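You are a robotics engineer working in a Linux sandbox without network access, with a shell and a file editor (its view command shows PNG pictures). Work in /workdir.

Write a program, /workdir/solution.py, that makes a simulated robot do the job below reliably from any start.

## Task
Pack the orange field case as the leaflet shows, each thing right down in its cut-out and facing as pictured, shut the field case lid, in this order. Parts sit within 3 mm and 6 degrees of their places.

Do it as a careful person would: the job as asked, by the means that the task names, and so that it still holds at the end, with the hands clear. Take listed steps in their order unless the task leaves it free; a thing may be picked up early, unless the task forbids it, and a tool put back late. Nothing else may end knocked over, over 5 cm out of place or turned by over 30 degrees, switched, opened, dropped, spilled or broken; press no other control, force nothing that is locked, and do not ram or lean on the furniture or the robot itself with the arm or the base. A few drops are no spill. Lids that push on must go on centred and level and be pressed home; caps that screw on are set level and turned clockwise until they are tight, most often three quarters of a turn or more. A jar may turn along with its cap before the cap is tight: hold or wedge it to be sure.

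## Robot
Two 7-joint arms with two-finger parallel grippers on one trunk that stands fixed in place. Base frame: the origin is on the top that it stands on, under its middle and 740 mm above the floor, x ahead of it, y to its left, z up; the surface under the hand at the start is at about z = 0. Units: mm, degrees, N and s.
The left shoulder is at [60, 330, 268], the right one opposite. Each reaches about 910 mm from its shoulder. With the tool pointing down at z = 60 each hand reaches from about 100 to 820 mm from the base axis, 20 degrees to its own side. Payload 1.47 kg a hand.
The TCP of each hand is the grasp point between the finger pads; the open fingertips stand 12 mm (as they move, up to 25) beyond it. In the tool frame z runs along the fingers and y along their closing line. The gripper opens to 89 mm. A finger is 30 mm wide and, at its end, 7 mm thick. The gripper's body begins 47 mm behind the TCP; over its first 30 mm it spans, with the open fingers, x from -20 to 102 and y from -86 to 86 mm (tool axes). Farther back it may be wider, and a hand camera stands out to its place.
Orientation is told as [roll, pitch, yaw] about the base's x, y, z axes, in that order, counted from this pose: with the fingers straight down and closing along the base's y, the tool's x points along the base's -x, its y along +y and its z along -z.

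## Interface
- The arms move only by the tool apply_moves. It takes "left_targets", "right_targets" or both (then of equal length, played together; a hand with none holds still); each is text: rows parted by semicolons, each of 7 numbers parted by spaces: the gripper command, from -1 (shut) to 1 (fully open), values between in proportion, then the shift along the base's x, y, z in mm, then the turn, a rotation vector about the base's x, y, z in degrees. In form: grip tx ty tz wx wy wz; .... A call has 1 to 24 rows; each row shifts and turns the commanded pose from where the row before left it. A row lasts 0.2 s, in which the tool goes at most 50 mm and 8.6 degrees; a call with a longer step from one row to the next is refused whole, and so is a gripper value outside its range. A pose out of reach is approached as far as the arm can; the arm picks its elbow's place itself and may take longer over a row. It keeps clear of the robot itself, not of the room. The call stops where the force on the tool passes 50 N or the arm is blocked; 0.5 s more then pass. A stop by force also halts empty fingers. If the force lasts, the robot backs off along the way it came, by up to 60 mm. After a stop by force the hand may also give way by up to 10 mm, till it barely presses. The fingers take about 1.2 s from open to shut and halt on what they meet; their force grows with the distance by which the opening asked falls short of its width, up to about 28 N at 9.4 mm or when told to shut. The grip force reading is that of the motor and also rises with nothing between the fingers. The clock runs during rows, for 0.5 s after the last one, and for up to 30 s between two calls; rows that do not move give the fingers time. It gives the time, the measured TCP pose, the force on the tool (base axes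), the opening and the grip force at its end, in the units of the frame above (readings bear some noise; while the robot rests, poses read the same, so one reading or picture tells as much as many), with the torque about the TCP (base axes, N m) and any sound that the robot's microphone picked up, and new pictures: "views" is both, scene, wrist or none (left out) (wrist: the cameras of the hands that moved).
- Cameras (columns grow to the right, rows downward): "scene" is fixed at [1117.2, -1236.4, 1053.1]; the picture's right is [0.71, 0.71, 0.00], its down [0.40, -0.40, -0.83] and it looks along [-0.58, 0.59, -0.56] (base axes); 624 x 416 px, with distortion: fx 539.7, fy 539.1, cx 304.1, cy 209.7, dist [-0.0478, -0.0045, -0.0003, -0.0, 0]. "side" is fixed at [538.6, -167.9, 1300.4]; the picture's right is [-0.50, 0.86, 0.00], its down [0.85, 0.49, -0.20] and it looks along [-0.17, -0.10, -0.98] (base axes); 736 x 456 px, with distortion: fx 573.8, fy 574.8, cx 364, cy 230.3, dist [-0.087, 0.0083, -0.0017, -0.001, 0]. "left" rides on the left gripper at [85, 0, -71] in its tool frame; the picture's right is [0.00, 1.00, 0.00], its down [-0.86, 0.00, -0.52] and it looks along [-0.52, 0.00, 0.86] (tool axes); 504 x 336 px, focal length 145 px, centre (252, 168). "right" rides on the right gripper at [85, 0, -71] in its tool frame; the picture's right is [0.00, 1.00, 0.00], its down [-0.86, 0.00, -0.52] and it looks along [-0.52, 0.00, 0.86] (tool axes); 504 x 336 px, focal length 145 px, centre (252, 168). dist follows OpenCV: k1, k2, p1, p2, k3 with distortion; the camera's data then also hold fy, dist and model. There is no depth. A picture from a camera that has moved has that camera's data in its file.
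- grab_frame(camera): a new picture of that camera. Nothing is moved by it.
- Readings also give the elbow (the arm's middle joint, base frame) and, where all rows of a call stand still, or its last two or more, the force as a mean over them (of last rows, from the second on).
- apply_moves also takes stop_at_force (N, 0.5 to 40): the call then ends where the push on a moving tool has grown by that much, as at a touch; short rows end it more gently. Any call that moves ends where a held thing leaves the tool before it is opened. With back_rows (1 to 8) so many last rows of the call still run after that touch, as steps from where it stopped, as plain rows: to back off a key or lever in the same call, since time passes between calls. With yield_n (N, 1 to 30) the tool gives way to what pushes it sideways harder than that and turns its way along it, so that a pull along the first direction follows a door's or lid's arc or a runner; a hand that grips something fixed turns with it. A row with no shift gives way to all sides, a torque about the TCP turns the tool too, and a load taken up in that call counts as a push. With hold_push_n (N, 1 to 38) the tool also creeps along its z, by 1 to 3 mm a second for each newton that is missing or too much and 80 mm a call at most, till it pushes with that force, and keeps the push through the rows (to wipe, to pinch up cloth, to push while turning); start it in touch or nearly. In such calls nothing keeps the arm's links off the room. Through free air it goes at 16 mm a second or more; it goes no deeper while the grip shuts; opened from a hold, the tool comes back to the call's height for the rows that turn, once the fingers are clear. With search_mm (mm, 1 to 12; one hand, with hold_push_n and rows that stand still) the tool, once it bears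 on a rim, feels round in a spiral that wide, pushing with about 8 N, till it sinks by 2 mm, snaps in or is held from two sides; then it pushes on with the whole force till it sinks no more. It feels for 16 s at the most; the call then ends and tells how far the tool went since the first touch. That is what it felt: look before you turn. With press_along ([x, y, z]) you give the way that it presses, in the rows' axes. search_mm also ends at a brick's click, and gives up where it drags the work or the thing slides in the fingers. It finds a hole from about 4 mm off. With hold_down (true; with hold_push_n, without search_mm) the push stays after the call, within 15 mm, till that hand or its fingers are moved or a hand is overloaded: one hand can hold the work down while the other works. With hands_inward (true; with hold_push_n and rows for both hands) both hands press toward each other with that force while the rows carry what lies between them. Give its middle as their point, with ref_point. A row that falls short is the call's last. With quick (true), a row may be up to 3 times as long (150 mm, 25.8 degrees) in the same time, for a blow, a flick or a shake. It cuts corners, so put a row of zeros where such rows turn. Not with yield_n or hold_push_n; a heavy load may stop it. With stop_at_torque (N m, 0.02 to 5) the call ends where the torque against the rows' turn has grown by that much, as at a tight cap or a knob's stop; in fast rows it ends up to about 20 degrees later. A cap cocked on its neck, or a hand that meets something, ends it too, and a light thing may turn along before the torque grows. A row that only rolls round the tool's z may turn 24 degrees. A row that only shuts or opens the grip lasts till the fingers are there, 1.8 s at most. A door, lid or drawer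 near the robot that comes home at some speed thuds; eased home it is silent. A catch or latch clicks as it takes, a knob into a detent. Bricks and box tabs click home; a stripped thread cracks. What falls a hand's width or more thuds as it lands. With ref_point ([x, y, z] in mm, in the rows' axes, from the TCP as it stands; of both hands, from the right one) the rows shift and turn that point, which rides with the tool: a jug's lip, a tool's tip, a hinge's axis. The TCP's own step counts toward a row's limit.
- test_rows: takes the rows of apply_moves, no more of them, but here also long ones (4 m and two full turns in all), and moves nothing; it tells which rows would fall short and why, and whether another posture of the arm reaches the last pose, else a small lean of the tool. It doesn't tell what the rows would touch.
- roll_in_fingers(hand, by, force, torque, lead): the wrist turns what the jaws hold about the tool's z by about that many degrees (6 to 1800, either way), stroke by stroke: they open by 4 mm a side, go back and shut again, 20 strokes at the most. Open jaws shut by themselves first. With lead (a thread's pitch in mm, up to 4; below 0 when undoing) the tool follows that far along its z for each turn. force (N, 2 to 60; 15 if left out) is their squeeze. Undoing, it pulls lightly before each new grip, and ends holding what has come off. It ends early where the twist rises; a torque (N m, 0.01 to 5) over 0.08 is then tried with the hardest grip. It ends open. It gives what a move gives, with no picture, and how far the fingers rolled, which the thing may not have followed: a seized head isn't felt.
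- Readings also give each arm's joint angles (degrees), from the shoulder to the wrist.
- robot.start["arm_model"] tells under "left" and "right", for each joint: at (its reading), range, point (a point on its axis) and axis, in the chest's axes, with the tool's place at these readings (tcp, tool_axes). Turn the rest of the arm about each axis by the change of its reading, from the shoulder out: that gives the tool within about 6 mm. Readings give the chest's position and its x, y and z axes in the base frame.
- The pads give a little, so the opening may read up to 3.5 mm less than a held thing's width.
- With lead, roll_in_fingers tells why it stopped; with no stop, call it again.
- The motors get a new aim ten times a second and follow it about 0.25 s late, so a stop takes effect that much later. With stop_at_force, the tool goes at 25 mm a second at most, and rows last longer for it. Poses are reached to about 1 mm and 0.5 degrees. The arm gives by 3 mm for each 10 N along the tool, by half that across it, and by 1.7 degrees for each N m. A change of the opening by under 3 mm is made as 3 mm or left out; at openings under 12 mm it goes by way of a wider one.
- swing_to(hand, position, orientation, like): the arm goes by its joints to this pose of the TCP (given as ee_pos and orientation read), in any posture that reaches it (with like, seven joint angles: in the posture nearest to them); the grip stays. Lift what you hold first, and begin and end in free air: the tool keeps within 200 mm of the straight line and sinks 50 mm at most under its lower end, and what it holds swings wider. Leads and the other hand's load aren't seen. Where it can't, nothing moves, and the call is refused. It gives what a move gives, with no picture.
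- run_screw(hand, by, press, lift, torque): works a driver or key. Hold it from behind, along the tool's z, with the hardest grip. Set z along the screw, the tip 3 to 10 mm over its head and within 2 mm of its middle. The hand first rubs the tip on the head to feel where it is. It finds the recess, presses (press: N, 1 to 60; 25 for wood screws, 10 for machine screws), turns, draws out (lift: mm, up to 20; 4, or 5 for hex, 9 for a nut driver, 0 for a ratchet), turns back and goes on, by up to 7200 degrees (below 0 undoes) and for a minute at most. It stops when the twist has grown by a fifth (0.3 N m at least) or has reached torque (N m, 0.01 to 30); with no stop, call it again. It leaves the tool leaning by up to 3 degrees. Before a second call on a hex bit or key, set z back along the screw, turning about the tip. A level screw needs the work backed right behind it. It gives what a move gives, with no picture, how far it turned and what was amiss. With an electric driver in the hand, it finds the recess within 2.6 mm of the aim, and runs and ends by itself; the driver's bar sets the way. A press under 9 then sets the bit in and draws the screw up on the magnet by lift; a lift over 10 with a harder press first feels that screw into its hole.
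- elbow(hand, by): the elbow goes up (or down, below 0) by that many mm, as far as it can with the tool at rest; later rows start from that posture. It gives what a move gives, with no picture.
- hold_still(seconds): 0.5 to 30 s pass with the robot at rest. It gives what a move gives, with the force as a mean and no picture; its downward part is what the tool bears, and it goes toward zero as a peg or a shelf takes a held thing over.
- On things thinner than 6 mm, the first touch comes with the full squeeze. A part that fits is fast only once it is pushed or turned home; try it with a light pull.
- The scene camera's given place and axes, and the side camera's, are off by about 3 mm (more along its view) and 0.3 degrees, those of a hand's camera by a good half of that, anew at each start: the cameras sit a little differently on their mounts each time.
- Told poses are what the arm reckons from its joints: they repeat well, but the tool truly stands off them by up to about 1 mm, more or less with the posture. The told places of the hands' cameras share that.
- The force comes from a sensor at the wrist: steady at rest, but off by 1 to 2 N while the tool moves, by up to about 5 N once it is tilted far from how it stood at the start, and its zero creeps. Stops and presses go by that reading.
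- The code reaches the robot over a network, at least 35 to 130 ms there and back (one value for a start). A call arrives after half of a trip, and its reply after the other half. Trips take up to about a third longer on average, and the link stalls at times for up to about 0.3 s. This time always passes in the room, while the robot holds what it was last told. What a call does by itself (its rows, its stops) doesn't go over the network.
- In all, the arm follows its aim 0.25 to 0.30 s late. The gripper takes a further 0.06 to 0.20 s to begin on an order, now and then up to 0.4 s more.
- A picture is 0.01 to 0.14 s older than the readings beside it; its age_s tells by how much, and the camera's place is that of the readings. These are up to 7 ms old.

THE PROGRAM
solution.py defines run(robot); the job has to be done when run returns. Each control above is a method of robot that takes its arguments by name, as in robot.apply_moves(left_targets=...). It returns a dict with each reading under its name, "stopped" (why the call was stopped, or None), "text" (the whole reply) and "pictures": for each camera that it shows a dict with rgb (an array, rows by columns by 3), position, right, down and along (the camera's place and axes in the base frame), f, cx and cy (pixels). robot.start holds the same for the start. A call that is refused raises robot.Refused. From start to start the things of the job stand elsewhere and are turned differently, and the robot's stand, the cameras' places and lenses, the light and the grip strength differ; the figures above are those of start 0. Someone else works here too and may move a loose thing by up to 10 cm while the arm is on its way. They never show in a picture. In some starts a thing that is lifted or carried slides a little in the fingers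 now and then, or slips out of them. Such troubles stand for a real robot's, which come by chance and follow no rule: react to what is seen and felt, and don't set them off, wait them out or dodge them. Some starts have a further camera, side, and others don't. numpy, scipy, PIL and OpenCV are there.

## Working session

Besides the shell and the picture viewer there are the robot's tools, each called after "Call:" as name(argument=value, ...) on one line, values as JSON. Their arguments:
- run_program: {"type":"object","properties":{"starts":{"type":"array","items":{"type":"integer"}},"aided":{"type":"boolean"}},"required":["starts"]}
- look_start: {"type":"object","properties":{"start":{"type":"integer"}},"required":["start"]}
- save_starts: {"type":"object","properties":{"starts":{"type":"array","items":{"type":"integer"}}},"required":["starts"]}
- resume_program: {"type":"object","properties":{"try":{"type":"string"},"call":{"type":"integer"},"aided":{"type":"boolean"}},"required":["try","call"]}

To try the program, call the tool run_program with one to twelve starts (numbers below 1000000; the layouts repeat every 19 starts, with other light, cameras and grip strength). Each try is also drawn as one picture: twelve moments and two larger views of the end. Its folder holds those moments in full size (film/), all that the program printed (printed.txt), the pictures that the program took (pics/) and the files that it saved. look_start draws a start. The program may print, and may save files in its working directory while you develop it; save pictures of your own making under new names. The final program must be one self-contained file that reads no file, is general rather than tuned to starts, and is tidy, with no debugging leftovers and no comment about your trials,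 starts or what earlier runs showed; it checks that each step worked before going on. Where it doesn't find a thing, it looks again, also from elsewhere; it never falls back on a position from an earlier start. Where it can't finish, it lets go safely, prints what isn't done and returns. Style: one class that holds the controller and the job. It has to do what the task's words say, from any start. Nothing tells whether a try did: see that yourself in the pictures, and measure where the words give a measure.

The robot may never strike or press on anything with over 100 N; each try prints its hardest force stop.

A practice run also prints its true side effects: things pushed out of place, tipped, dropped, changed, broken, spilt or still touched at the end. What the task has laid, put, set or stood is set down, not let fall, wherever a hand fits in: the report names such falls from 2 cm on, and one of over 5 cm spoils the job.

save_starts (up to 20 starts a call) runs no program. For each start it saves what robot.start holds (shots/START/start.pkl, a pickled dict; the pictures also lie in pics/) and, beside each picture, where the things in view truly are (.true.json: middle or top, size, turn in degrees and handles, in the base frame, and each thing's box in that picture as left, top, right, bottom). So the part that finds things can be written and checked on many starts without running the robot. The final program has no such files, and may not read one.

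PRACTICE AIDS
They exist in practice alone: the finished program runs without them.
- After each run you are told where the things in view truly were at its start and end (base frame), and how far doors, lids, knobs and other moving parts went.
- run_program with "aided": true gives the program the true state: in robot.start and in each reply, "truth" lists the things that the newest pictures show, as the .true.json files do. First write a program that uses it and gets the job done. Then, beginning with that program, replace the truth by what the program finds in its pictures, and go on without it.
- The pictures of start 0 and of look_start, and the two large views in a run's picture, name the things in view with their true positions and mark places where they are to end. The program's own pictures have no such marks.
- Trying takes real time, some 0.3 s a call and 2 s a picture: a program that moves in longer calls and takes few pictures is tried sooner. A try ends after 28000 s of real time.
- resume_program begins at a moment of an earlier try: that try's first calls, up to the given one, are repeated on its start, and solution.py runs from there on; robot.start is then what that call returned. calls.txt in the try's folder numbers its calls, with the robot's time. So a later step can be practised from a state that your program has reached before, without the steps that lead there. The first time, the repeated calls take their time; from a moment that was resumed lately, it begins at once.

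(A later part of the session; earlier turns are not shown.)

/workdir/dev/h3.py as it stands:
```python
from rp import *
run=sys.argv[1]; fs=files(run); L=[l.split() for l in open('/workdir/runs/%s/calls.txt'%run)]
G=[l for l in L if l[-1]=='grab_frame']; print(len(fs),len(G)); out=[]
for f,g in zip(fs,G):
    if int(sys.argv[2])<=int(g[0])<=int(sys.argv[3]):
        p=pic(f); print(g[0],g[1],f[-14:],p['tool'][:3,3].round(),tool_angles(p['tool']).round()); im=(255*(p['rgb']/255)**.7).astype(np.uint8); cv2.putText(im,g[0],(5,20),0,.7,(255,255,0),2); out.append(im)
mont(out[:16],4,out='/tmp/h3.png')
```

```bash
cd /workdir; python dev/h3.py 042_start731507 445 480; sed -n 445,480p runs/042_start731507/calls.txt | cut -c1-160; ls runs/042_start731507/film
```

```text
198 198
445 674.9 /490_right.png [ 379. -175.  126.] [ -0.   0. -90.]
448 679.5 /493_right.png [581.   9. 106.] [ -0.   0. -90.]
452 685.1 /497_right.png [517. -46. 106.] [  -0.   -0. -180.]
457 694.9 /502_right.png [596.  19.  94.] [ -12.   -5. -110.]
467 706.0 /512_right.png [586.  19.  51.] [ -13.   -5. -111.]
473 715.7 /519_right.png [ 428. -250.  200.] [ -0.  -0. 180.]
476 720.3 /522_right.png [508. -96. 112.] [ -0.  -0. -90.]
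479 724.8 /525_right.png [ 441. -152.  113.] [ -0.  -0. 180.]
445 674.9 s grab_frame
446 677.6 s apply_moves
447 679.4 s apply_moves
448 679.5 s grab_frame
449 681.8 s apply_moves
450 683.9 s apply_moves
451 685.0 s swing_to
452 685.1 s grab_frame
453 690.0 s apply_moves
454 692.3 s apply_moves
455 693.3 s swing_to
456 694.8 s apply_moves
457 694.9 s grab_frame
458 696.1 s apply_moves
459 698.1 s apply_moves
460 699.8 s apply_moves
461 700.6 s apply_moves
462 701.4 s apply_moves
463 702.3 s apply_moves
464 703.1 s apply_moves
465 704.0 s apply_moves
466 705.9 s apply_moves
467 706.0 s grab_frame
468 708.5 s apply_moves
469 710.9 s apply_moves
470 711.7 s apply_moves
471 713.6 s apply_moves
472 715.6 s apply_moves
473 715.7 s grab_frame
474 718.2 s apply_moves
475 720.2 s apply_moves
476 720.3 s grab_frame
477 722.7 s apply_moves
478 724.7 s apply_moves
479 724.8 s grab_frame
480 732.7 s apply_moves
00_0s.png
01_39s.png
02_104s.png
03_133s.png
04_192s.png
05_268s.png
06_371s.png
07_513s.png
08_709s.png
09_836s.png
10_988s.png
11_1138s.png
```

View /tmp/h3.png

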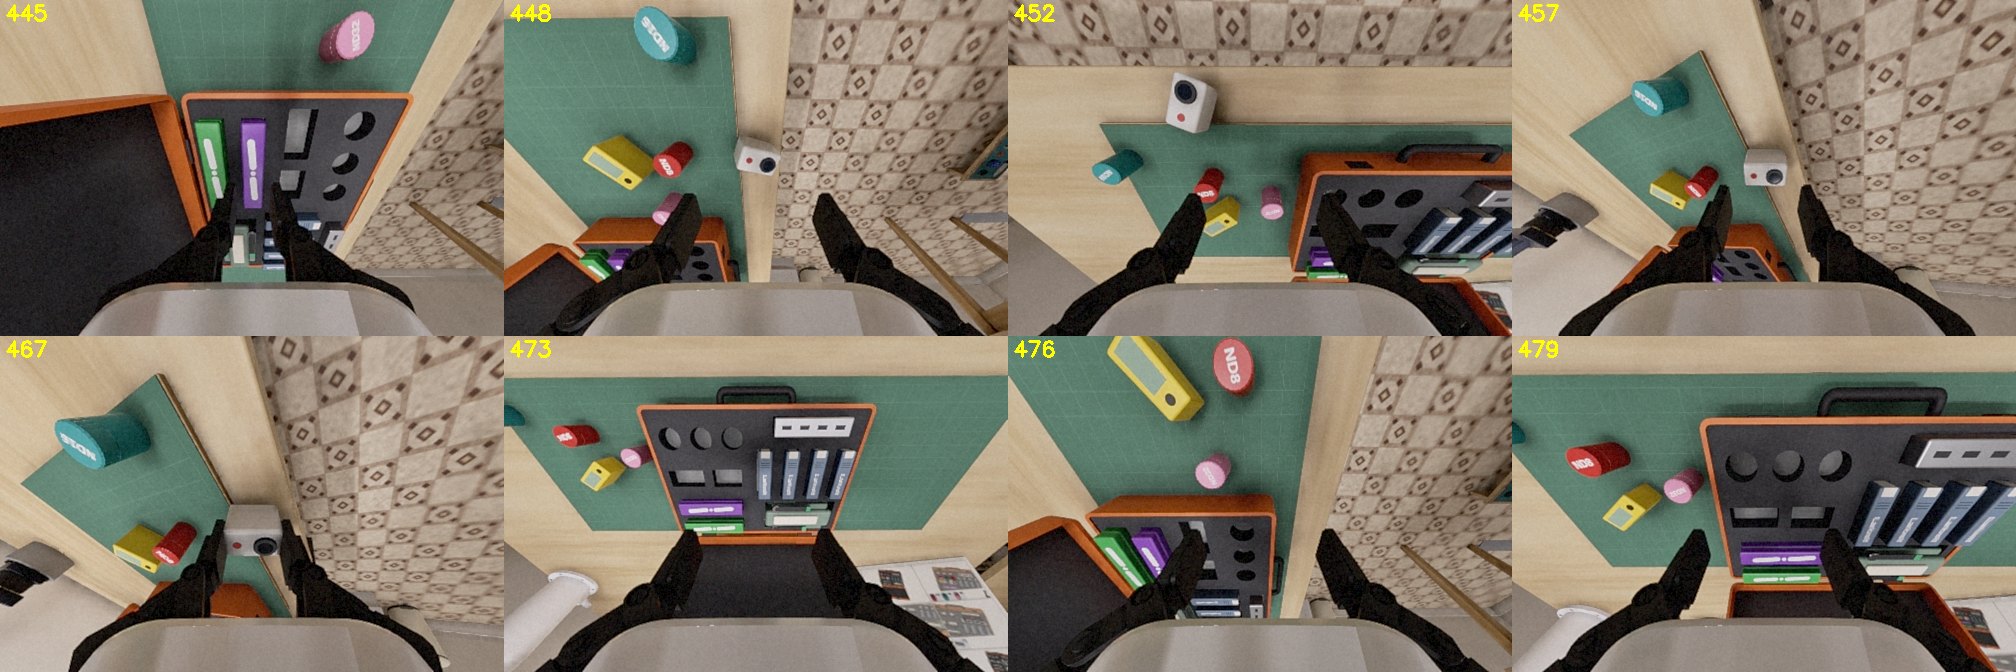

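```bash
cd /workdir; wc -l src/*; grep -n "    def " solution.py | sed -n 1,140p
```

```text
  204 src/1_head.py
  138 src/2_models.py
  464 src/3_see.py
  205 src/4_move.py
  118 src/5_look.py
  117 src/6_plan.py
  337 src/7_job.py
   80 src/8_debug.py
    4 src/9_tail.py
 1667 total
193:    def __init__(self, robot):
207:    def model(self, kind):
224:    def add_skin(self, model):
253:    def carve(model, chosen):
265:    def add_top(self, model):
283:    def add_grasps(self, model):
303:    def covers(mark, points):
308:    def place(self, slot):
313:    def case_edges(self):
324:    def case_solids(self):
332:    def room_solids(self):
338:    def thing_solids(self, but=(), margin=0.):
345:    def make_view(self, picture, tool, opening):
353:    def develop(self, view):
357:    def mask_gripper(self, view):
368:    def eye(self, view):
371:    def project(self, view, points, mount=None):
377:    def visible(self, view, points, solids):
387:    def telling(self, kind, view, points, solids):
396:    def classify(self, view):
405:        def likelihood(middle, spread, pale, rich, dark, bright):
419:    def evidence(self, view, kind):
435:    def blank_floors(self, view, kind, images):
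446:    def edge_matches(self, view, image, points, normals, reach, signed=False):
464:    def spot_case(self, view):
487:    def rim_matches(self, view, reach):
504:    def fit_case(self, views, reaches, calibrate=False):
506:        def misfits(x):
523:    def balance_roughly(self, view):
530:    def balance(self, views):
541:    def match(self, kind, poses, views, solids, thin=1, walls=1.):
562:    def climb(self, kind, poses, views, solids, spread, rounds):
564:        def varied(poses, changes):
583:    def best_climb(self, kind, poses, views, solids, spread, rounds):
585:        def merit(pose):
592:    def agreement(self, kind, pose, views, solids):
598:    def height(self, kind, pose):
605:    def ground(self, points, solids=()):
614:    def resting_poses(self, kind, place, solids=()):
622:    def possible(self, kind, pose, solids):
627:    def seeds(self, kind, views, around, radius, under):
649:    def halo(self, kind, pose, views):
661:    def occluders(self, place, but=(), margin=2.):
664:    def search(self, kind, views, around, radius, stacked=False):
684:    def mark_score(self, kind, pose, views, solids):
698:    def fit_edges(self, kind, pose, views, solids, freedom, pivot=None, reaches=(2.5, 1.5)):
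708:        def misfits(x):
725:    def flattened(self, kind, pose):
735:    def levelled(self, kind, pose):
741:    def fit_best(self, kind, pose, views, solids, freedom):
750:    def fit_closely(self, kind, pose, views, solids):
771:    def measure(self, thing, views):
791:    def same_way(self, kind, pose, other, degrees):
795:    def gaps(points, solids, most=150.):
806:    def pose(self, hand='right'):
809:    def forward(self, hand, joints):
821:    def inverse(self, hand, poses):
846:    def body_points():
853:    def hand_points(self, opening):
860:    def obstacles(self, hand, but=()):
869:    def clearance(self, hand, poses, points, solids):
880:    def arm_gaps(self, hand, joints, solids):
891:    def between(self, hand, start, end, step):
902:    def route(self, hand, start, goal, points, solids):
919:    def take_in(self, reply):
927:    def send(self, hand, rows, **options):
933:    def path(self, hand, corners, step):
940:    def play(self, hand, path, **options):
943:    def follow(self, hand, corners, step=42., **options):
946:    def feel_to(self, hand, goal, force=6., step=4.):
950:    def settle(self, hand, goal):
956:    def grip(self, hand, opening):
960:    def tool_points(self, hand):
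966:    def loaded_points(self, kind, width, pose):
971:    def shell(self, kind):
974:    def try_travel(self, hand, goal):
985:    def travel(self, hand, goal):
989:    def swing(self, hand, goal):
996:    def straighten(self, hand):
1006:    def park(self, hand):
1011:    def look(self):
1016:    def look_wide(self):
1022:    def try_look(self, pose):
1027:    def look_from(self, base, places):
1030:    def look_at(self, place, side):
1047:    def find_case(self):
1065:    def check_case(self, view):
1075:    def loose(self):
1078:    def update_things(self, views, around=None, radius=700., stacked=False):
1092:    def survey(self, views=()):
1100:    def inspect(self, thing):
1128:    def grasp_costs(self, thing, hand, poses, allowed=True, approach=APPROACHES[0], ways=()):
1149:    def taking_costs(self, thing, hand, poses):
1159:    def free_places(self, thing):
1177:    def plan(self, thing, slot=None, away_from=None, direct=True):
1205:    def first_move(self, thing, hand, starts, take, goals, ends, limit=np.inf):
1230:    def make_room(self, thing):
1245:    def lose_hold(self):
1253:    def still_there(self, thing):
1261:    def pick(self, step):
1288:    def check_hold(self, view):
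1295:    def tool_for(self, pose, height):
1299:    def let_go(self, spare):
1305:    def set_down(self, pose):
1312:    def lower(self, goal):
1324:    def height_over(self, goal):
1327:    def insert(self, slot, goal):
1340:    def sits(self, kind, pose, slot):
1344:    def seen_seated(self, thing, slot, views):
1352:    def transfer(self, step):
1364:    def level_axes(self, thing):
1369:    def room_after(self, thing, way):
1372:    def start_stroke(self, thing, tools, way):
1380:    def shove(self, thing):
1402:    def tip_over(self, thing):
1415:    def free_hands(self):
1433:    def regain_view(self):
1442:    def advance(self, thing, slot, direct):
1454:    def pack(self, slot):
1476:    def pack_all(self):
1491:    def tab_pose(self, angle, lean, deep, forward):
1496:    def swing_lid(self, angles, hold):
1510:    def lower_lid(self):
1522:    def press_lid(self):
1528:    def latched(self):
1537:    def shut_lid(self):
1555:    def run(self):
```

```bash
cd /workdir; cat src/4_move.py
```

```text
    # ---- The arms and the room that they need

    def pose(self, hand='right'):
        return tool_pose(self.now[hand + '_ee_pos'], self.now[hand + '_orientation'])

    def forward(self, hand, joints):
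        """For rows of joint angles: the tool's poses, and a point on each joint's axis with its direction."""
        arm, points, axes = self.arms[hand], [], []
        pose = np.tile(frame(self.now['chest position'], np.transpose(self.now['chest axes'])), (len(joints), 1, 1))
        for point, axis, angles in zip(np.array(arm['point']), unit(np.array(arm['axis'])), (joints - arm['at']).T):
            points.append(pose[:, :3, :3] @ point + pose[:, :3, 3])
            axes.append(pose[:, :3, :3] @ axis)
            link = nudge(np.outer(angles, np.r_[0, 0, 0, axis]))
            link[:, :3, 3] = point - link[:, :3, :3] @ point
            pose = pose @ link
        return pose @ frame(arm['tcp'], np.transpose(arm['tool_axes'])), np.stack(points, 1), np.stack(axes, 1)

    def inverse(self, hand, poses):
        """Joint angles, and which poses are within easy reach.

        The elbow is up; the third joint does much of the turning outward, which keeps the shoulder off the lid."""
        side, free = 1 if hand == 'right' else -1, [0, 1, 3, 4, 5, 6]
        wrist = drawn_back(poses, 250)[:, :3, 3] - self.arms[hand]['point'][0]
        bearing, yaw = np.degrees(np.arctan2(wrist[:, 1], wrist[:, 0])), np.degrees(np.arctan2(-poses[:, 0, 1], poses[:, 1, 1]))
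        joints = np.tile([0., 0, 0, 120, 0, 60, 0], (len(poses), 1))
        joints[:, 2] = .6 * np.minimum(side * bearing - 15, 0)
        joints[:, 0], joints[:, 6] = side * bearing - joints[:, 2], side * ((bearing - yaw) % 360 - 180)
        open_ = np.arange(len(poses))
        for _ in range(20):
            if len(open_):
                reached, links, axes = self.forward(hand, joints[open_])
                twist = Rotation.from_matrix(poses[open_, :3, :3] @ reached[:, :3, :3].transpose(0, 2, 1)).as_rotvec()
                error = np.c_[poses[open_, :3, 3] - reached[:, :3, 3], 200 * twist]
                rows = np.concatenate([np.cross(axes, reached[:, None, :3, 3] - links), 200 * axes], 2)[:, free]
                step = np.degrees(np.linalg.solve(rows @ rows.transpose(0, 2, 1) + 25 * np.eye(6), rows @ error[..., None]))[..., 0]
                joints[np.ix_(open_, free)] += step * np.minimum(1, 25 / (abs(step).max(1, keepdims=True) + 1e-9))
                open_ = open_[abs(error).max(1) > 1]
        easy = ((joints > (-150, -100, -90, 22, -110, 10, -150)) & (joints < (150, 100, 90, 183, 110, 160, 150))).all(1)
        easy[open_] = False
        return joints, easy

    @staticmethod
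    def body_points():
        """Points on the gripper's body and its camera, in the tool's frame."""
        across = [-52, -26, 0, 26, 52]
        camera = [(x, y, z) for x, z in ((50, -85), (70, -78), (86, -69), (102, -60), (115, -83), (90, -100)) for y in (-17, 0, 17)]
        return np.r_[lattice([-27, 0, 27], across, [-47, -65]), lattice([-35, 0, 35], across, [-85, -115, -145]),
                     lattice([-62, -48], [-16, 0, 16], [-80, -102, -125]), camera]

    def hand_points(self, opening):
        tip, half = fingertip(opening), opening / 2
        span, back = (np.interp(opening, [0, 31, 62, 89], values) for values in ([52, 66, 79, 86], [42, 44, 54, 66]))
        profile = [(half + out, tip - behind) for out, behind in ((0, 0), (7, 0), (8, 6), (13, 12), (14, 20), (18, 30), (25, 40), (33, 52))]
        profile += [(span, -back), (span - 10, -back - 25)]
        return np.r_[[(x, side * y, z) for y, z in profile for side in (-1, 1) for x in (-15, -5, 5, 15)], self.body_points()]

    def obstacles(self, hand, but=()):
        """All that the hand has to keep clear of; the left one works only while the right one is parked."""
        other = self.pose('left') if hand == 'right' else tool_pose(PARKED['right'])
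        fixed = [(self.board @ frame((0, 0, BOARD / 2)), np.array((140, 390, BOARD / 2))),
                 (other @ frame((30, 0, -140)), np.array((90., 90, 160)))]
        rims = [(self.case @ frame((x, y, RIM - 2)), np.array(half)) for x, y, half in
                ((0, -148, (105., 2, 2)), (0, 148, (105., 2, 2)), (103, 0, (2., 150, 2)))]
        return fixed + rims + self.room_solids() + self.case_solids() + self.thing_solids(but)

    def clearance(self, hand, poses, points, solids):
        """For each tool pose the least gap of the arm and of these points on the tool, -1 out of reach; and the joint angles."""
        joints, gap = np.zeros((len(poses), 7)), np.full(len(poses), -1.)
        for chunk in np.array_split(np.arange(len(poses)), len(poses) // 1000 + 1):
            world = carry(poses[chunk], points)
            gap[chunk] = np.minimum(self.gaps(world, solids, 25.), world[..., 2]).min(1)
        clear = gap > -3
        joints[clear], easy = self.inverse(hand, poses[clear])
        gap[clear] = np.where(easy, np.minimum(gap[clear], self.arm_gaps(hand, joints[clear], solids)), -9)
        return gap, joints

    def arm_gaps(self, hand, joints, solids):
        """For rows of joint angles the least gap of the arm; a leaning hand, whose wrist is less sure, is given more room."""
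        tools, links, axes = self.forward(hand, joints)
        forearm = links[:, 5:6] + np.multiply(FOREARM, (-1, -1 if hand == 'right' else 1)) @ axes[:, 4:6]
        balls = np.concatenate([forearm, carry(tools, lattice([0], [0], range(-250, -160, 25)))], 1)
        lower = np.minimum(self.gaps(balls, solids, 90.), balls[..., 2]) - 45 - 15 * np.linalg.norm(tools[:, :2, 2:3], axis=1)
        lid = self.case_solids()[2:]
        upper = self.gaps(np.linspace(links[:, 1], links[:, 3], 13, axis=1)[:, 2:], lid, 70.) - 47
        shoulder = self.gaps(links[:, 1] + 60 * axes[:, 2] + 40 * axes[:, 1], lid, 70.) - 57
        return np.c_[lower, 3 * upper, 3 * shoulder].min(1, initial=25)

    def between(self, hand, start, end, step):
        """Poses from start to end, about a step apart; the wrist turns the way that its joint allows."""
        ends = []
        for pose in (start, end):
            wrist = drawn_back(pose, 250)[:3, 3] - self.arms[hand]['point'][0]
            angles, bearing = tool_angles(pose), np.degrees(np.arctan2(wrist[1], wrist[0]))
            ends.append(np.r_[pose[:3, 3], angles[:2], bearing + (angles[2] - bearing) % 360])
        change = ends[1] - ends[0]
        count = int(max(np.linalg.norm(change[:3]), 6 * np.linalg.norm(change[3:])) / step) + 1
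        return [tool_pose(row[:3], row[3:]) for row in np.linspace(*ends, count + 1)[1:]]

    def route(self, hand, start, goal, points, solids):
        """The corners of a clear way for the tool, as low and as direct as may be, or None."""
        middle = self.case[0, 3]
        for height in (0, 100, 115, 130, 145, 170, 230, 330):
            for lane in (0, middle + 30, middle + 90):
                detour = [moved(end, [max(lane - end[0, 3], 0), 0, max(height - end[2, 3], 0), 0, 0, 0]) for end in (start, goal)]
                corners = [start, *detour, goal]
                path = np.array([start] + [pose for a, b in zip(corners, corners[1:]) for pose in self.between(hand, a, b, 10)])
                gap, joints = self.clearance(hand, path, points, solids)
                along = np.arange(len(path))
                wanted = np.minimum(np.minimum(gap[0] + along, gap[-1] + along[::-1]) - 3, 9)
                if gap[-1] > 0 and (gap > wanted).all() and abs(np.diff(joints[gap > -3], axis=0)).max(initial=0) < 20:
                    return corners
        return None

    # ---- Moving

    def take_in(self, reply):
        """Keeps the readings after a move and checks the hold; tells whether the move ran to its end."""
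        self.now.update(reply)
        self.heard = str(reply.get('heard'))
        if self.held and self.now[self.held.hand + '_gripper_width'] < self.held.width - 8 or 'left the tool' in str(reply['stopped']):
            self.lose_hold()
        return not reply['stopped']

    def send(self, hand, rows, **options):
        """Plays rows of a shift and a turn; tells whether they ran to their end."""
        rows = [' '.join('%.3f' % value for value in (self.opening[hand] / 44.5 - 1, *row)) for row in rows]
        return all(self.take_in(self.robot.apply_moves(**{hand + '_targets': ';'.join(rows[first:first + 24])}, **options))
                   for first in range(0, len(rows), 24))

    def path(self, hand, corners, step):
        """Poses from where the tool is through the corners, with a pause at each."""
        path = [self.pose(hand)]
        for corner in corners:
            path += self.between(hand, path[-1], corner, step) + [corner] * (corner is not corners[-1])
        return path[1:]

    def play(self, hand, path, **options):
        return self.send(hand, [difference(b, a) for a, b in zip([self.pose(hand)] + path, path)], **options)

    def follow(self, hand, corners, step=42., **options):
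        return self.play(hand, self.path(hand, corners, step), **options)

    def feel_to(self, hand, goal, force=6., step=4.):
        """Goes slowly toward the goal; tells whether it got there without a touch."""
        return self.follow(hand, [goal], step, stop_at_force=force)

    def settle(self, hand, goal):
        for _ in range(5):
            error = difference(goal, self.pose(hand))
            if abs(error).max() < .25 or not self.follow(hand, [goal], 5, stop_at_force=6):
                break

    def grip(self, hand, opening):
        self.opening[hand] = min(opening, 89)
        self.send(hand, [np.zeros(6)])

    def tool_points(self, hand):
        """Points on the hand and on what it holds."""
        if self.held and self.held.hand == hand:
            return self.loaded_points(self.held.thing.kind, self.held.width, self.held.pose)
        return self.hand_points(self.now[hand + '_gripper_width'])

    def loaded_points(self, kind, width, pose):
        """Points on a hand and on the thing in it, with room for the thing to slide."""
        shell = carry(pose, self.shell(kind))
        return np.r_[self.hand_points(width), shell, shell + (0, 0, 8)]

    def shell(self, kind):
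        return lattice(*[np.linspace(-half, half, int(half / 10) + 2) for half in self.models[kind].half])

    def try_travel(self, hand, goal):
        corners = self.route(hand, self.pose(hand), goal, self.tool_points(hand), self.obstacles(hand))
        if corners is None:
            return False
        path = self.path(hand, [b for a, b in zip(corners, corners[1:]) if not np.allclose(a, b)], 38.)
        for first in range(0, len(path), 8):
            if not self.play(hand, path[first:first + 8]):
                raise Setback('the way was blocked')
            self.straighten(hand)
        return True

    def travel(self, hand, goal):
        if not self.try_travel(hand, goal):
            raise Setback('there is no clear way')

    def swing(self, hand, goal):
        """Goes to a pose in free air by the joints."""
        like = self.inverse(hand, goal[None])[0][0]
        reply = self.robot.swing_to(hand=hand, position=goal[:3, 3].tolist(), orientation=tool_angles(goal).tolist(), like=like.tolist())
        if not self.take_in(reply):
            raise Setback('the arm was stopped in its swing')

    def straighten(self, hand):
        """Brings the elbow back if it has wandered from where the plans have it, and the hand has room to sway."""
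        pose, joints = self.pose(hand), self.now[hand + '_joint angles']
        planned = self.inverse(hand, pose[None])[0][0]
        if abs(joints[2] - planned[2]) > 10:
            sway = self.forward(hand, np.linspace(joints, planned, 9))[0]
            points = carry(pose @ np.linalg.inv(sway[0]) @ sway, self.tool_points(hand))
            if np.minimum(self.gaps(points, self.obstacles(hand), 25.), points[..., 2]).min() > 3:
                self.swing(hand, pose)

    def park(self, hand):
        self.travel(hand, tool_pose(PARKED[hand]))
```

```bash
cd /workdir; sed -n 1,260p src/7_job.py
```

```text
    # ---- Handling

    def lose_hold(self):
        """Reckons with the thing lying under the hand."""
        held, self.held = self.held, None
        if held:
            held.thing.pose = self.pose(held.hand) @ held.pose
            held.thing.pose[2, 3] = self.ground(held.thing.pose[:3, 3]) + self.height(held.thing.kind, held.thing.pose)
        raise Setback('the fingers lost their hold')

    def still_there(self, thing):
        views, solids = [self.look()], self.occluders(thing.pose[:3, 3], [thing])
        pose = self.climb(thing.kind, thing.pose[None], views, solids, (1.5, 1.5, 0, 0, 0, 2.5), 6)
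        if pose[2, 2] > .9:
            pose = self.fit_edges(thing.kind, pose, views, solids, FLAT)[0]
        share, area = self.agreement(thing.kind, pose, views, solids)
        self.log_there(thing, pose, share, area)
        return area < 150 or share > .5 and np.linalg.norm((pose - thing.pose)[:3, 3]) < (4.5 if area > 400 else 7)

    def pick(self, step):
        thing, hand, tool = step.thing, step.hand, step.tool
        thing.pose = step.start
        thing.tried.append((hand, tool))
        self.grip(hand, step.width + step.spare)
        self.travel(hand, drawn_back(tool, 45))
        if hand == 'right' and not self.still_there(thing):
            raise Setback('the %s is no longer where it was' % thing.kind)
        self.settle(hand, drawn_back(tool, 45))
        if not (self.feel_to(hand, drawn_back(tool, 20)) and self.feel_to(hand, tool)):
            raise Setback('the fingers met something on their way to the %s' % thing.kind)
        self.settle(hand, tool)
        self.grip(hand, 0)
        width = self.now[hand + '_gripper_width']
        if not -5 < width - step.width < 3 + abs(step.roll) / 4:
            self.grip(hand, step.width + step.spare)
            thing.pose = thing.pose if width > 8 else None
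            raise Setback('the fingers did not close on the %s as they should' % thing.kind)
        slack = np.linalg.inv(self.pose(hand)) @ tool
        pitch = np.degrees(np.arctan2(slack[0, 2], slack[2, 2]))
        self.held = Record(thing=thing, hand=hand, origin=thing.pose, width=step.width,
                           pose=frame(slack[:3, 3] * (1, 0, 1), turn(0, pitch, 0)) @ np.linalg.inv(step.grasp))
        if step.slot is not None:
            self.check_hold(self.look())
        if not self.follow(hand, [raised(self.pose(hand), 45)], 15, stop_at_force=10):
            raise Setback('the %s does not come free' % thing.kind)

    def check_hold(self, view):
        """Measures where along the pads the held thing is; they keep it centred and square."""
        held = self.held
        pose, share = self.fit_edges(held.thing.kind, view.tool @ held.pose, [view], [], (3, 0, 0, 0, 0, 0), view.tool)
        self.log_hold('grip', view, np.linalg.inv(view.tool) @ pose, share)
        if share > .4:
            held.pose = (held.pose + np.linalg.inv(view.tool) @ pose) / 2

    def tool_for(self, pose, height):
        """Where the tool has to be for the held thing to be that high above the pose."""
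        return raised(pose, height) @ np.linalg.inv(self.held.pose)

    def let_go(self, spare):
        held, self.held = self.held, None
        held.thing.pose = self.pose(held.hand) @ held.pose
        self.grip(held.hand, held.width + spare)
        self.follow(held.hand, [drawn_back(self.pose(held.hand), 45)], 15)

    def set_down(self, pose):
        hand = self.held.hand
        self.travel(hand, self.tool_for(pose, 45))
        if self.feel_to(hand, self.tool_for(pose, 12), 4.):
            self.feel_to(hand, self.tool_for(pose, -8), 4., 1.5)
        self.let_go(10)

    def lower(self, goal):
        """Lowers the held thing till it bears on something; tells whether that is the cut-out's floor.

        A thing that has slid down in the fingers meets both the rim and the floor early."""
        depth = FOAM - FLOOR
        for height, step in ((depth + 8, 3.), (depth + 5.5, 3.), (depth + 3, 3.), (-6, 1.5)):
            if not self.feel_to('right', self.tool_for(goal, height), 4.5, step):
                break
            self.log_aim(goal, height)
        if 1.5 < self.height_over(goal) < depth - 3:
            self.log_aim(goal, -1)
            self.feel_to('right', self.tool_for(goal, -6), 6., 1.5)
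        self.log_aim(goal, -1)
        return self.height_over(goal) < depth - 6

    def height_over(self, goal):
        return (self.pose() @ self.held.pose - goal)[2, 3]

    def insert(self, slot, goal):
        """Puts the held thing into its cut-out; where it meets the rim, it is lifted and tried a little to one side."""
        way = np.linalg.inv(self.place(slot)) @ goal
        self.travel('right', self.tool_for(goal, 48))
        for poke in POKES:
            self.feel_to('right', self.tool_for(goal, 35), 4.5)
            if not self.check_case(self.look()):
                raise Setback('the case is no longer where it was')
            goal = self.place(slot) @ way
            if self.lower(moved(goal, np.r_[aim(self.pose(), (*poke, 0)), 0, 0, 0])):
                return self.let_go(6)
        raise Setback('the %s does not go into its cut-out' % self.held.thing.kind)

    def sits(self, kind, pose, slot):
        place = self.place(slot)
        return np.linalg.norm((pose - place)[:3, 3]) < 2.2 and self.same_way(kind, pose, place, 9 if self.models[kind].round else 4)

    def seen_seated(self, thing, slot, views):
        """Whether the pictures show the thing down in its cut-out, the right way round."""
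        kind, place = thing.kind, self.place(slot)
        solids = self.occluders(place[:3, 3], [thing], 0.)
        pose, share = self.fit_edges(kind, place, views, solids, FLAT)
        marks = max(self.mark_score(kind, pose @ frame(axes=axes), views, solids) for axes in self.models[kind].equals)
        self.log_seat(kind, pose, place, share, marks, self.agreement(kind, pose, views, solids)[0])
        return share > .45 and marks > .1 and self.sits(kind, pose, slot) and self.agreement(kind, pose, views, solids)[0] > .5

    def transfer(self, step):
        if step.hand == 'left':
            self.park('right')
        self.pick(step)
        if step.slot is None:
            self.set_down(step.goal)
        else:
            self.insert(step.slot, step.goal)
        step.thing.tried = []
        if step.hand == 'left':
            self.park('left')

    def level_axes(self, thing):
        """From the thing's middle to its side and to its end."""
        axes = thing.pose[:3, :3].T * (1, 1, 0) * self.models[thing.kind].half[:, None]
        return sorted(axes[np.argsort(abs(thing.pose[2, :3]))[:2]], key=np.linalg.norm)

    def room_after(self, thing, way):
        return self.gaps(carry(way @ thing.pose, self.shell(thing.kind)), self.case_solids() + self.thing_solids([thing])).min()

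    def start_stroke(self, thing, tools, way):
        """Takes the shut fingers over one of these poses that stays clear along the way; gives that pose or None."""
        points, solids = self.hand_points(0), self.obstacles('right', [thing])
        room = np.min([self.clearance('right', frame(share * way[:3, 3]) @ tools, points, solids)[0] for share in (0, .3, .7, 1)], 0)
        self.grip('right', 0)
        tools = tools[room > 3][np.argsort(room[room > 3] < 8, kind='stable')]
        return next((tool for tool in tools[:12] if self.try_travel('right', raised(tool, 40))), None)

    def shove(self, thing):
        """Pushes a thing that no finger fits around lengthwise to where it can be grasped; tells whether there was a way."""
        (across, along), middle = self.level_axes(thing), thing.pose[:3, 3]
        ways = np.array([frame(distance * unit(along)) for distance in (50, -50, 90, -90, 130, -130, 170, -170)])
        on_table = middle[0] + ways[:, 0, 3] < max(middle[0] + 15, self.board[0, 3] + 130)
        ways = ways[on_table & [self.room_after(thing, way) > -8 for way in ways]]
        costs = [self.taking_costs(thing, 'right', (way @ thing.pose)[None]).min() + np.linalg.norm(way[:3, 3]) / 40 for way in ways]
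        for way in ways[np.argsort(costs)[:np.isfinite(costs).sum()]]:
            ahead = unit(way[:3, 3])
            behind, yaw = middle - ahead * (np.linalg.norm(along) + 24), np.degrees(np.arctan2(ahead[1], ahead[0]))
            tools = [tool_pose(behind + offset * unit(across), (0, pitch, yaw + side))
                     for pitch, offset, side in lattice([0, -25, 25], [0, -9, 9], [-90, 90])]
            tool = self.start_stroke(thing, drawn_back(np.array(tools), fingertip(0)), way)
            if tool is not None:
                if self.feel_to('right', tool):
                    self.feel_to('right', frame(10 * ahead) @ way @ tool, 12.)
                back = frame(-6 * ahead) @ self.pose()
                self.follow('right', [back, raised(back, 45)], 15)
                thing.pose, thing.tried = way @ thing.pose, []
                return True
        return False

    def tip_over(self, thing):
        """Tips a thing that no finger fits around toward the open, with a corner of the fingers on its top."""
        across, along = self.level_axes(thing)
        way = max((frame(side * 50 * unit(across)) for side in (-1, 1)), key=lambda way: self.room_after(thing, way))
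        top, leans = raised(thing.pose, self.height(thing.kind, thing.pose))[:3, 3], lattice([-20, 20], [-20, 20], range(45, 316, 45))
        tools = [tool_pose(top + share * along, angles) for share in (0, -.3, .3, -.6, .6) for angles in self.random.permutation(leans)]
        tool = self.start_stroke(thing, np.array([tool @ frame((*np.sign(tool[2, :2]) * (15, 7), -fingertip(0))) for tool in tools]), way)
        if tool is None or self.feel_to('right', raised(tool, -8), 3.):
            raise Setback('the %s cannot be grasped' % thing.kind)
        rows = np.outer([0] * 5 + [1] * 18, difference(way, frame()) / 18)
        self.send('right', rows, hold_push_n=7, press_along=[0, 0, -1], stop_at_force=25)
        self.log_drag(thing, way)
        self.follow('right', [raised(self.pose(), 45)], 15)

    def free_hands(self):
        """Sets down what is held, where it came from if that can be, and takes the hands up."""
        for back in (True, False):
            try:
                if self.held and back:
                    self.feel_to(self.held.hand, raised(self.pose(self.held.hand), 45), 10., 15.)
                    self.set_down(self.held.origin)
                elif self.held:
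                    self.feel_to(self.held.hand, raised(self.pose(self.held.hand), -self.pose(self.held.hand)[2, 3]), 4., 2.)
                    self.let_go(10)
            except Setback as setback:
                print('While letting go,', setback)
        for hand in ('right', 'left'):
            if self.pose(hand)[2, 3] < 100:
                self.feel_to(hand, raised(drawn_back(self.pose(hand), 20), 30), 15.)

    # ---- The job

    def regain_view(self):
        """Makes sure of the case's place after a setback."""
        self.try_travel('left', tool_pose(PARKED['left']))
        if not any(self.check_case(view) for view in self.look_from(self.case, CASE_VIEWS[:1])):
            self.find_case()
        for thing in self.things:
            if thing.slot is not None:
                thing.pose = self.place(thing.slot)

    def advance(self, thing, slot, direct):
        """Makes one move that brings the thing nearer to its cut-out; tells whether it now sits there."""
        step = self.plan(thing, slot, direct=direct) or self.make_room(thing)
        cramped = step is None or step.roll and len(thing.tried) > 5
        if cramped and self.shove(thing):
            return False
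        if step is None:
            self.tip_over(thing)
            return False
        self.log_step(step)
        self.transfer(step)
        return step.slot is not None and self.seen_seated(thing, slot, [self.look()])

    def pack(self, slot):
        """Brings a thing into this cut-out, by way of new grasps if need be."""
        kind, place, upset, misses = LEAFLET[slot][0], self.place(slot)[:3, 3], False, 0
        for _ in range(18):
            thing = min((thing for thing in self.loose() if thing.kind == kind),
                        key=lambda thing: -1 if thing.pose is None else np.linalg.norm(thing.pose[:3, 3] - place))
            try:
                if upset:
                    self.regain_view()
                found = self.inspect(thing)
                upset, misses = False, 0
                if self.sits(kind, thing.pose, slot) or self.advance(thing, slot, found.flat or found.sharp and not thing.tried):
                    thing.slot, thing.pose = slot, self.place(slot)
                    return
            except (Setback, self.robot.Refused) as setback:
                print('Trying again, as', setback)
                self.free_hands()
                upset, misses = True, misses + (thing.pose is None)
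                if misses > 3:
                    break
        raise Setback('the %s could not be packed' % kind)

    def pack_all(self):
        """Fills the cut-outs in the leaflet's order, then looks them all over and mends what isn't right."""
        for _ in range(3):
            for slot in range(len(LEAFLET)):
                if all(thing.slot != slot for thing in self.things):
                    self.pack(slot)
            views = self.look_from(self.case, PACKED_VIEWS)
            self.fit_case(views, (2.5, 1.5))
            for thing in self.things:
                if not self.seen_seated(thing, thing.slot, views):
                    thing.slot = None
            if not self.loose():
                return
        raise Setback('not everything sits in its cut-out')

    def tab_pose(self, angle, lean, deep, forward):
        """The tool's pose on the lid's tab; deep and forward tell where on the pads the tab lies."""
        tab = carry(frame(HINGE, turn(0, -angle, 0)), [(225.5, 0, 16)])[0]
        return self.case @ tool_pose(tab, (0, -lean, 180)) @ frame((15 - forward, 0, deep - fingertip(TAB)))
```

```bash
cd /workdir; python dev/h3.py 042_start731507 0 393 | cut -c1-80 | awk 'NR>1' | awk '{printf "%s %s %s %s %s %s | ", $1,$2,$4,$5,$6,$7; if (NR%3==0) print ""}'; echo; cmp runs/042_start731507/solution.py solution.py && echo same-file-as-run; for d in runs/042_*; do echo "$d: $(cmp -s $d/solution.py solution.py && echo same) $(tr '\n' ';' < $d/printed.txt | cut -c1-200)"; done
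```

```text
3 7.7 [ 480. -301. 400.] | 5 10.8 [ 430. -251. 200.] | 8 15.1 [ 440. -211. 119.] | 
13 23.1 [ 441. -291. 120.] | 16 27.1 [ 399. -251. 110.] | 18 30.1 [ 510. -400. 170.] | 
20 32.3 [ 510. -631. 171.] | 22 34.1 [ 359. -650. 169.] | 24 35.8 [ 369. -521. 171.] | 
26 39.0 [ 440. -251. 170.] | 28 40.6 [ 509. -139. 170.] | 31 44.6 [478. 79. 171.] [ | 
33 46.4 [348. 149. 170.] [ | 35 48.7 [359. 21. 171.] [ | 40 87.5 [ 326. -536. 112.] | 
47 98.3 [ 326. -517. 112.] | 50 103.1 [ 324. -525. 99.] | 64 117.6 [ 324. -525. 54.] | 
69 126.4 [ 356. -326. 112.] | 77 137.4 [ 355. -326. 128.] | 82 144.7 [ 380. -382. 108.] | 
84 146.4 [ 381. -512. 108.] | 87 152.8 [ 446. -446. 102.] | 96 162.5 [ 446. -447. 57.] | 
100 168.9 [ 434. -377. 114.] | 107 179.0 [ 432. -377. 124.] | 110 182.6 [ 360. -437. 108.] | 
113 187.0 [ 424. -491. 108.] | 117 196.0 [ 424. -501. 102.] | 131 210.0 [ 424. -501. 57.] | 
137 219.1 [ 428. -250. 200.] | 139 221.4 [ 359. -429. 107.] | 143 227.0 [ 424. -483. 107.] | 
147 237.0 [ 424. -503. 102.] | 156 247.1 [ 425. -503. 57.] | 161 254.6 [ 434. -338. 114.] | 
168 265.1 [ 433. -338. 124.] | 171 270.6 [ 406. -512. 107.] | 174 275.1 [ 470. -566. 106.] | 
179 289.0 [ 513. -577. 93.] | 201 319.0 [ 379. -417. 106.] | 204 323.5 [ 444. -471. 107.] | 
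208 332.6 [ 445. -481. 103.] | 222 346.6 [ 445. -480. 56.] | 227 354.1 [ 435. -300. 114.] | 
234 364.8 [ 434. -301. 123.] | 237 370.8 [ 358. -540. 109.] | 240 375.3 [ 423. -594. 109.] | 
245 384.4 [ 425. -605. 102.] | 259 398.6 [ 424. -604. 58.] | 265 410.0 [ 428. -250. 200.] | 
267 412.0 [ 364. -360. 107.] | 269 413.8 [ 364. -489. 107.] | 271 420.7 [ 363. -434. 109.] | 
275 426.3 [ 428. -490. 109.] | 279 435.0 [ 426. -499. 102.] | 288 444.8 [ 426. -499. 57.] | 
293 453.0 [ 435. -263. 114.] | 300 463.1 [ 434. -263. 124.] | 303 466.9 [ 515. -417. 107.] | 
306 471.4 [ 579. -471. 107.] | 309 478.2 [ 588. -485. 98.] | 323 492.6 [ 582. -484. 52.] | 
328 500.0 [ 500. -320. 113.] | 335 510.2 [ 500. -319. 123.] | 340 518.9 [358. -81. 109.] [ | 
345 527.7 [365. -63. 109.] [-0. | 349 539.5 [364. -46. 98.] [ | 372 572.1 [ 380. -465. 108.] | 
375 576.6 [ 445. -521. 109.] | 379 585.6 [ 445. -532. 101.] | 393 599.6 [ 445. -530. 57.] | 

same-file-as-run
runs/042_start731507: same Trying again, as the fingers lost their hold;Trying again, as the fingers lost their hold;Trying again, as the fingers lost their hold;Trying again, as the camera is not to be found;Trying again, as t
runs/042_start731508: same Trying again, as the fingers lost their hold;The case is packed and its lid is latched.;
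runs/042_start731509: same The case is packed and its lid is latched.;
runs/042_start731510: same The case is packed and its lid is latched.;
runs/042_start731511: same The case is packed and its lid is latched.;
runs/042_start731512: same The case is packed and its lid is latched.;
runs/042_start731513: same Trying again, as the pack is no longer where it was;The case is packed and its lid is latched.;
runs/042_start731514: same Trying again, as the teal pot is no longer where it was;The case is packed and its lid is latched.;
runs/042_start731515: same Trying again, as the purple box is no longer where it was;Trying again, as the fingers did not close on the purple box as they should;The case is packed and its lid is latched.;
runs/042_start731516: same The case is packed and its lid is latched.;
runs/042_start731517: same The case is packed and its lid is latched.;
runs/042_start731518: same Trying again, as the fingers did not close on the pack as they should;The case is packed and its lid is latched.;
```

```bash
cd /workdir; python -m py_compile solution.py && echo compiles; grep -nE "log_|debug|truth|open\(|pickle|imwrite|np\.save|np\.load|trial|earlier run|start [0-9]" solution.py; grep -nE "^(import|from|class|def) " solution.py; grep -n "print(" solution.py; awk 'length>140' solution.py | wc -l; sed -n 1,14p solution.py; tail -22 solution.py
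```

```text
compiles
7:from types import SimpleNamespace as Record
9:import cv2
10:import numpy as np
11:from scipy.optimize import least_squares
12:from scipy.spatial.transform import Rotation
86:def turn(*vector):
90:def frame(position=(0, 0, 0), axes=np.eye(3)):
96:def nudge(change):
105:def moved(pose, change):
113:def difference(pose, origin):
119:def tool_pose(position, angles=(0, 0, 180)):
123:def tool_angles(pose):
127:def aim(pose, vectors):
131:def carry(pose, points):
135:def lattice(xs, ys, zs):
139:def unit(vectors):
143:def about(pivot, change):
148:def at_pads(change):
153:def raised(pose, height):
157:def drawn_back(tool, distance):
161:def fingertip(opening):
166:def outline(length, width, disc, step, corner):
182:def sample(image, pixels, mode=cv2.INTER_LINEAR):
188:class Setback(Exception):
192:class Packer:
1571:def run(robot):
1426:                print('While letting go,', setback)
1469:                print('Trying again, as', setback)
1545:                print('Trying again, as', setback)
1564:            print('The case is packed and its lid is latched.')
1568:            print('Stopped, as %s. Not done: %s.' % (setback, ', '.join(left)))
0
"""Packs the field case as its leaflet shows and shuts the lid.

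Everything is measured with the right hand's camera. Poses are 4 x 4 matrices in the base frame, in mm
and degrees. A thing's own frame has z up and x toward its front; the case's frame lies on the table
under its middle, with x toward the handle.
"""
from types import SimpleNamespace as Record

import cv2
import numpy as np
from scipy.optimize import least_squares
from scipy.spatial.transform import Rotation

# Heights above the table, and the case's dimensions.
            if is_open:
                self.regain_view()
        raise Setback('the catch was neither heard nor felt to take')

    def run(self):
        try:
            self.swing('left', tool_pose(PARKED['left']))
            views = self.find_case()
            self.board = self.case
            self.balance(views)
            self.survey(views)
            self.pack_all()
            self.shut_lid()
            print('The case is packed and its lid is latched.')
        except (Setback, self.robot.Refused) as setback:
            self.free_hands()
            left = ['packing a ' + thing.kind for thing in self.things if thing.slot is None] + ['latching the lid']
            print('Stopped, as %s. Not done: %s.' % (setback, ', '.join(left)))


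def run(robot):
    Packer(robot).run()
```

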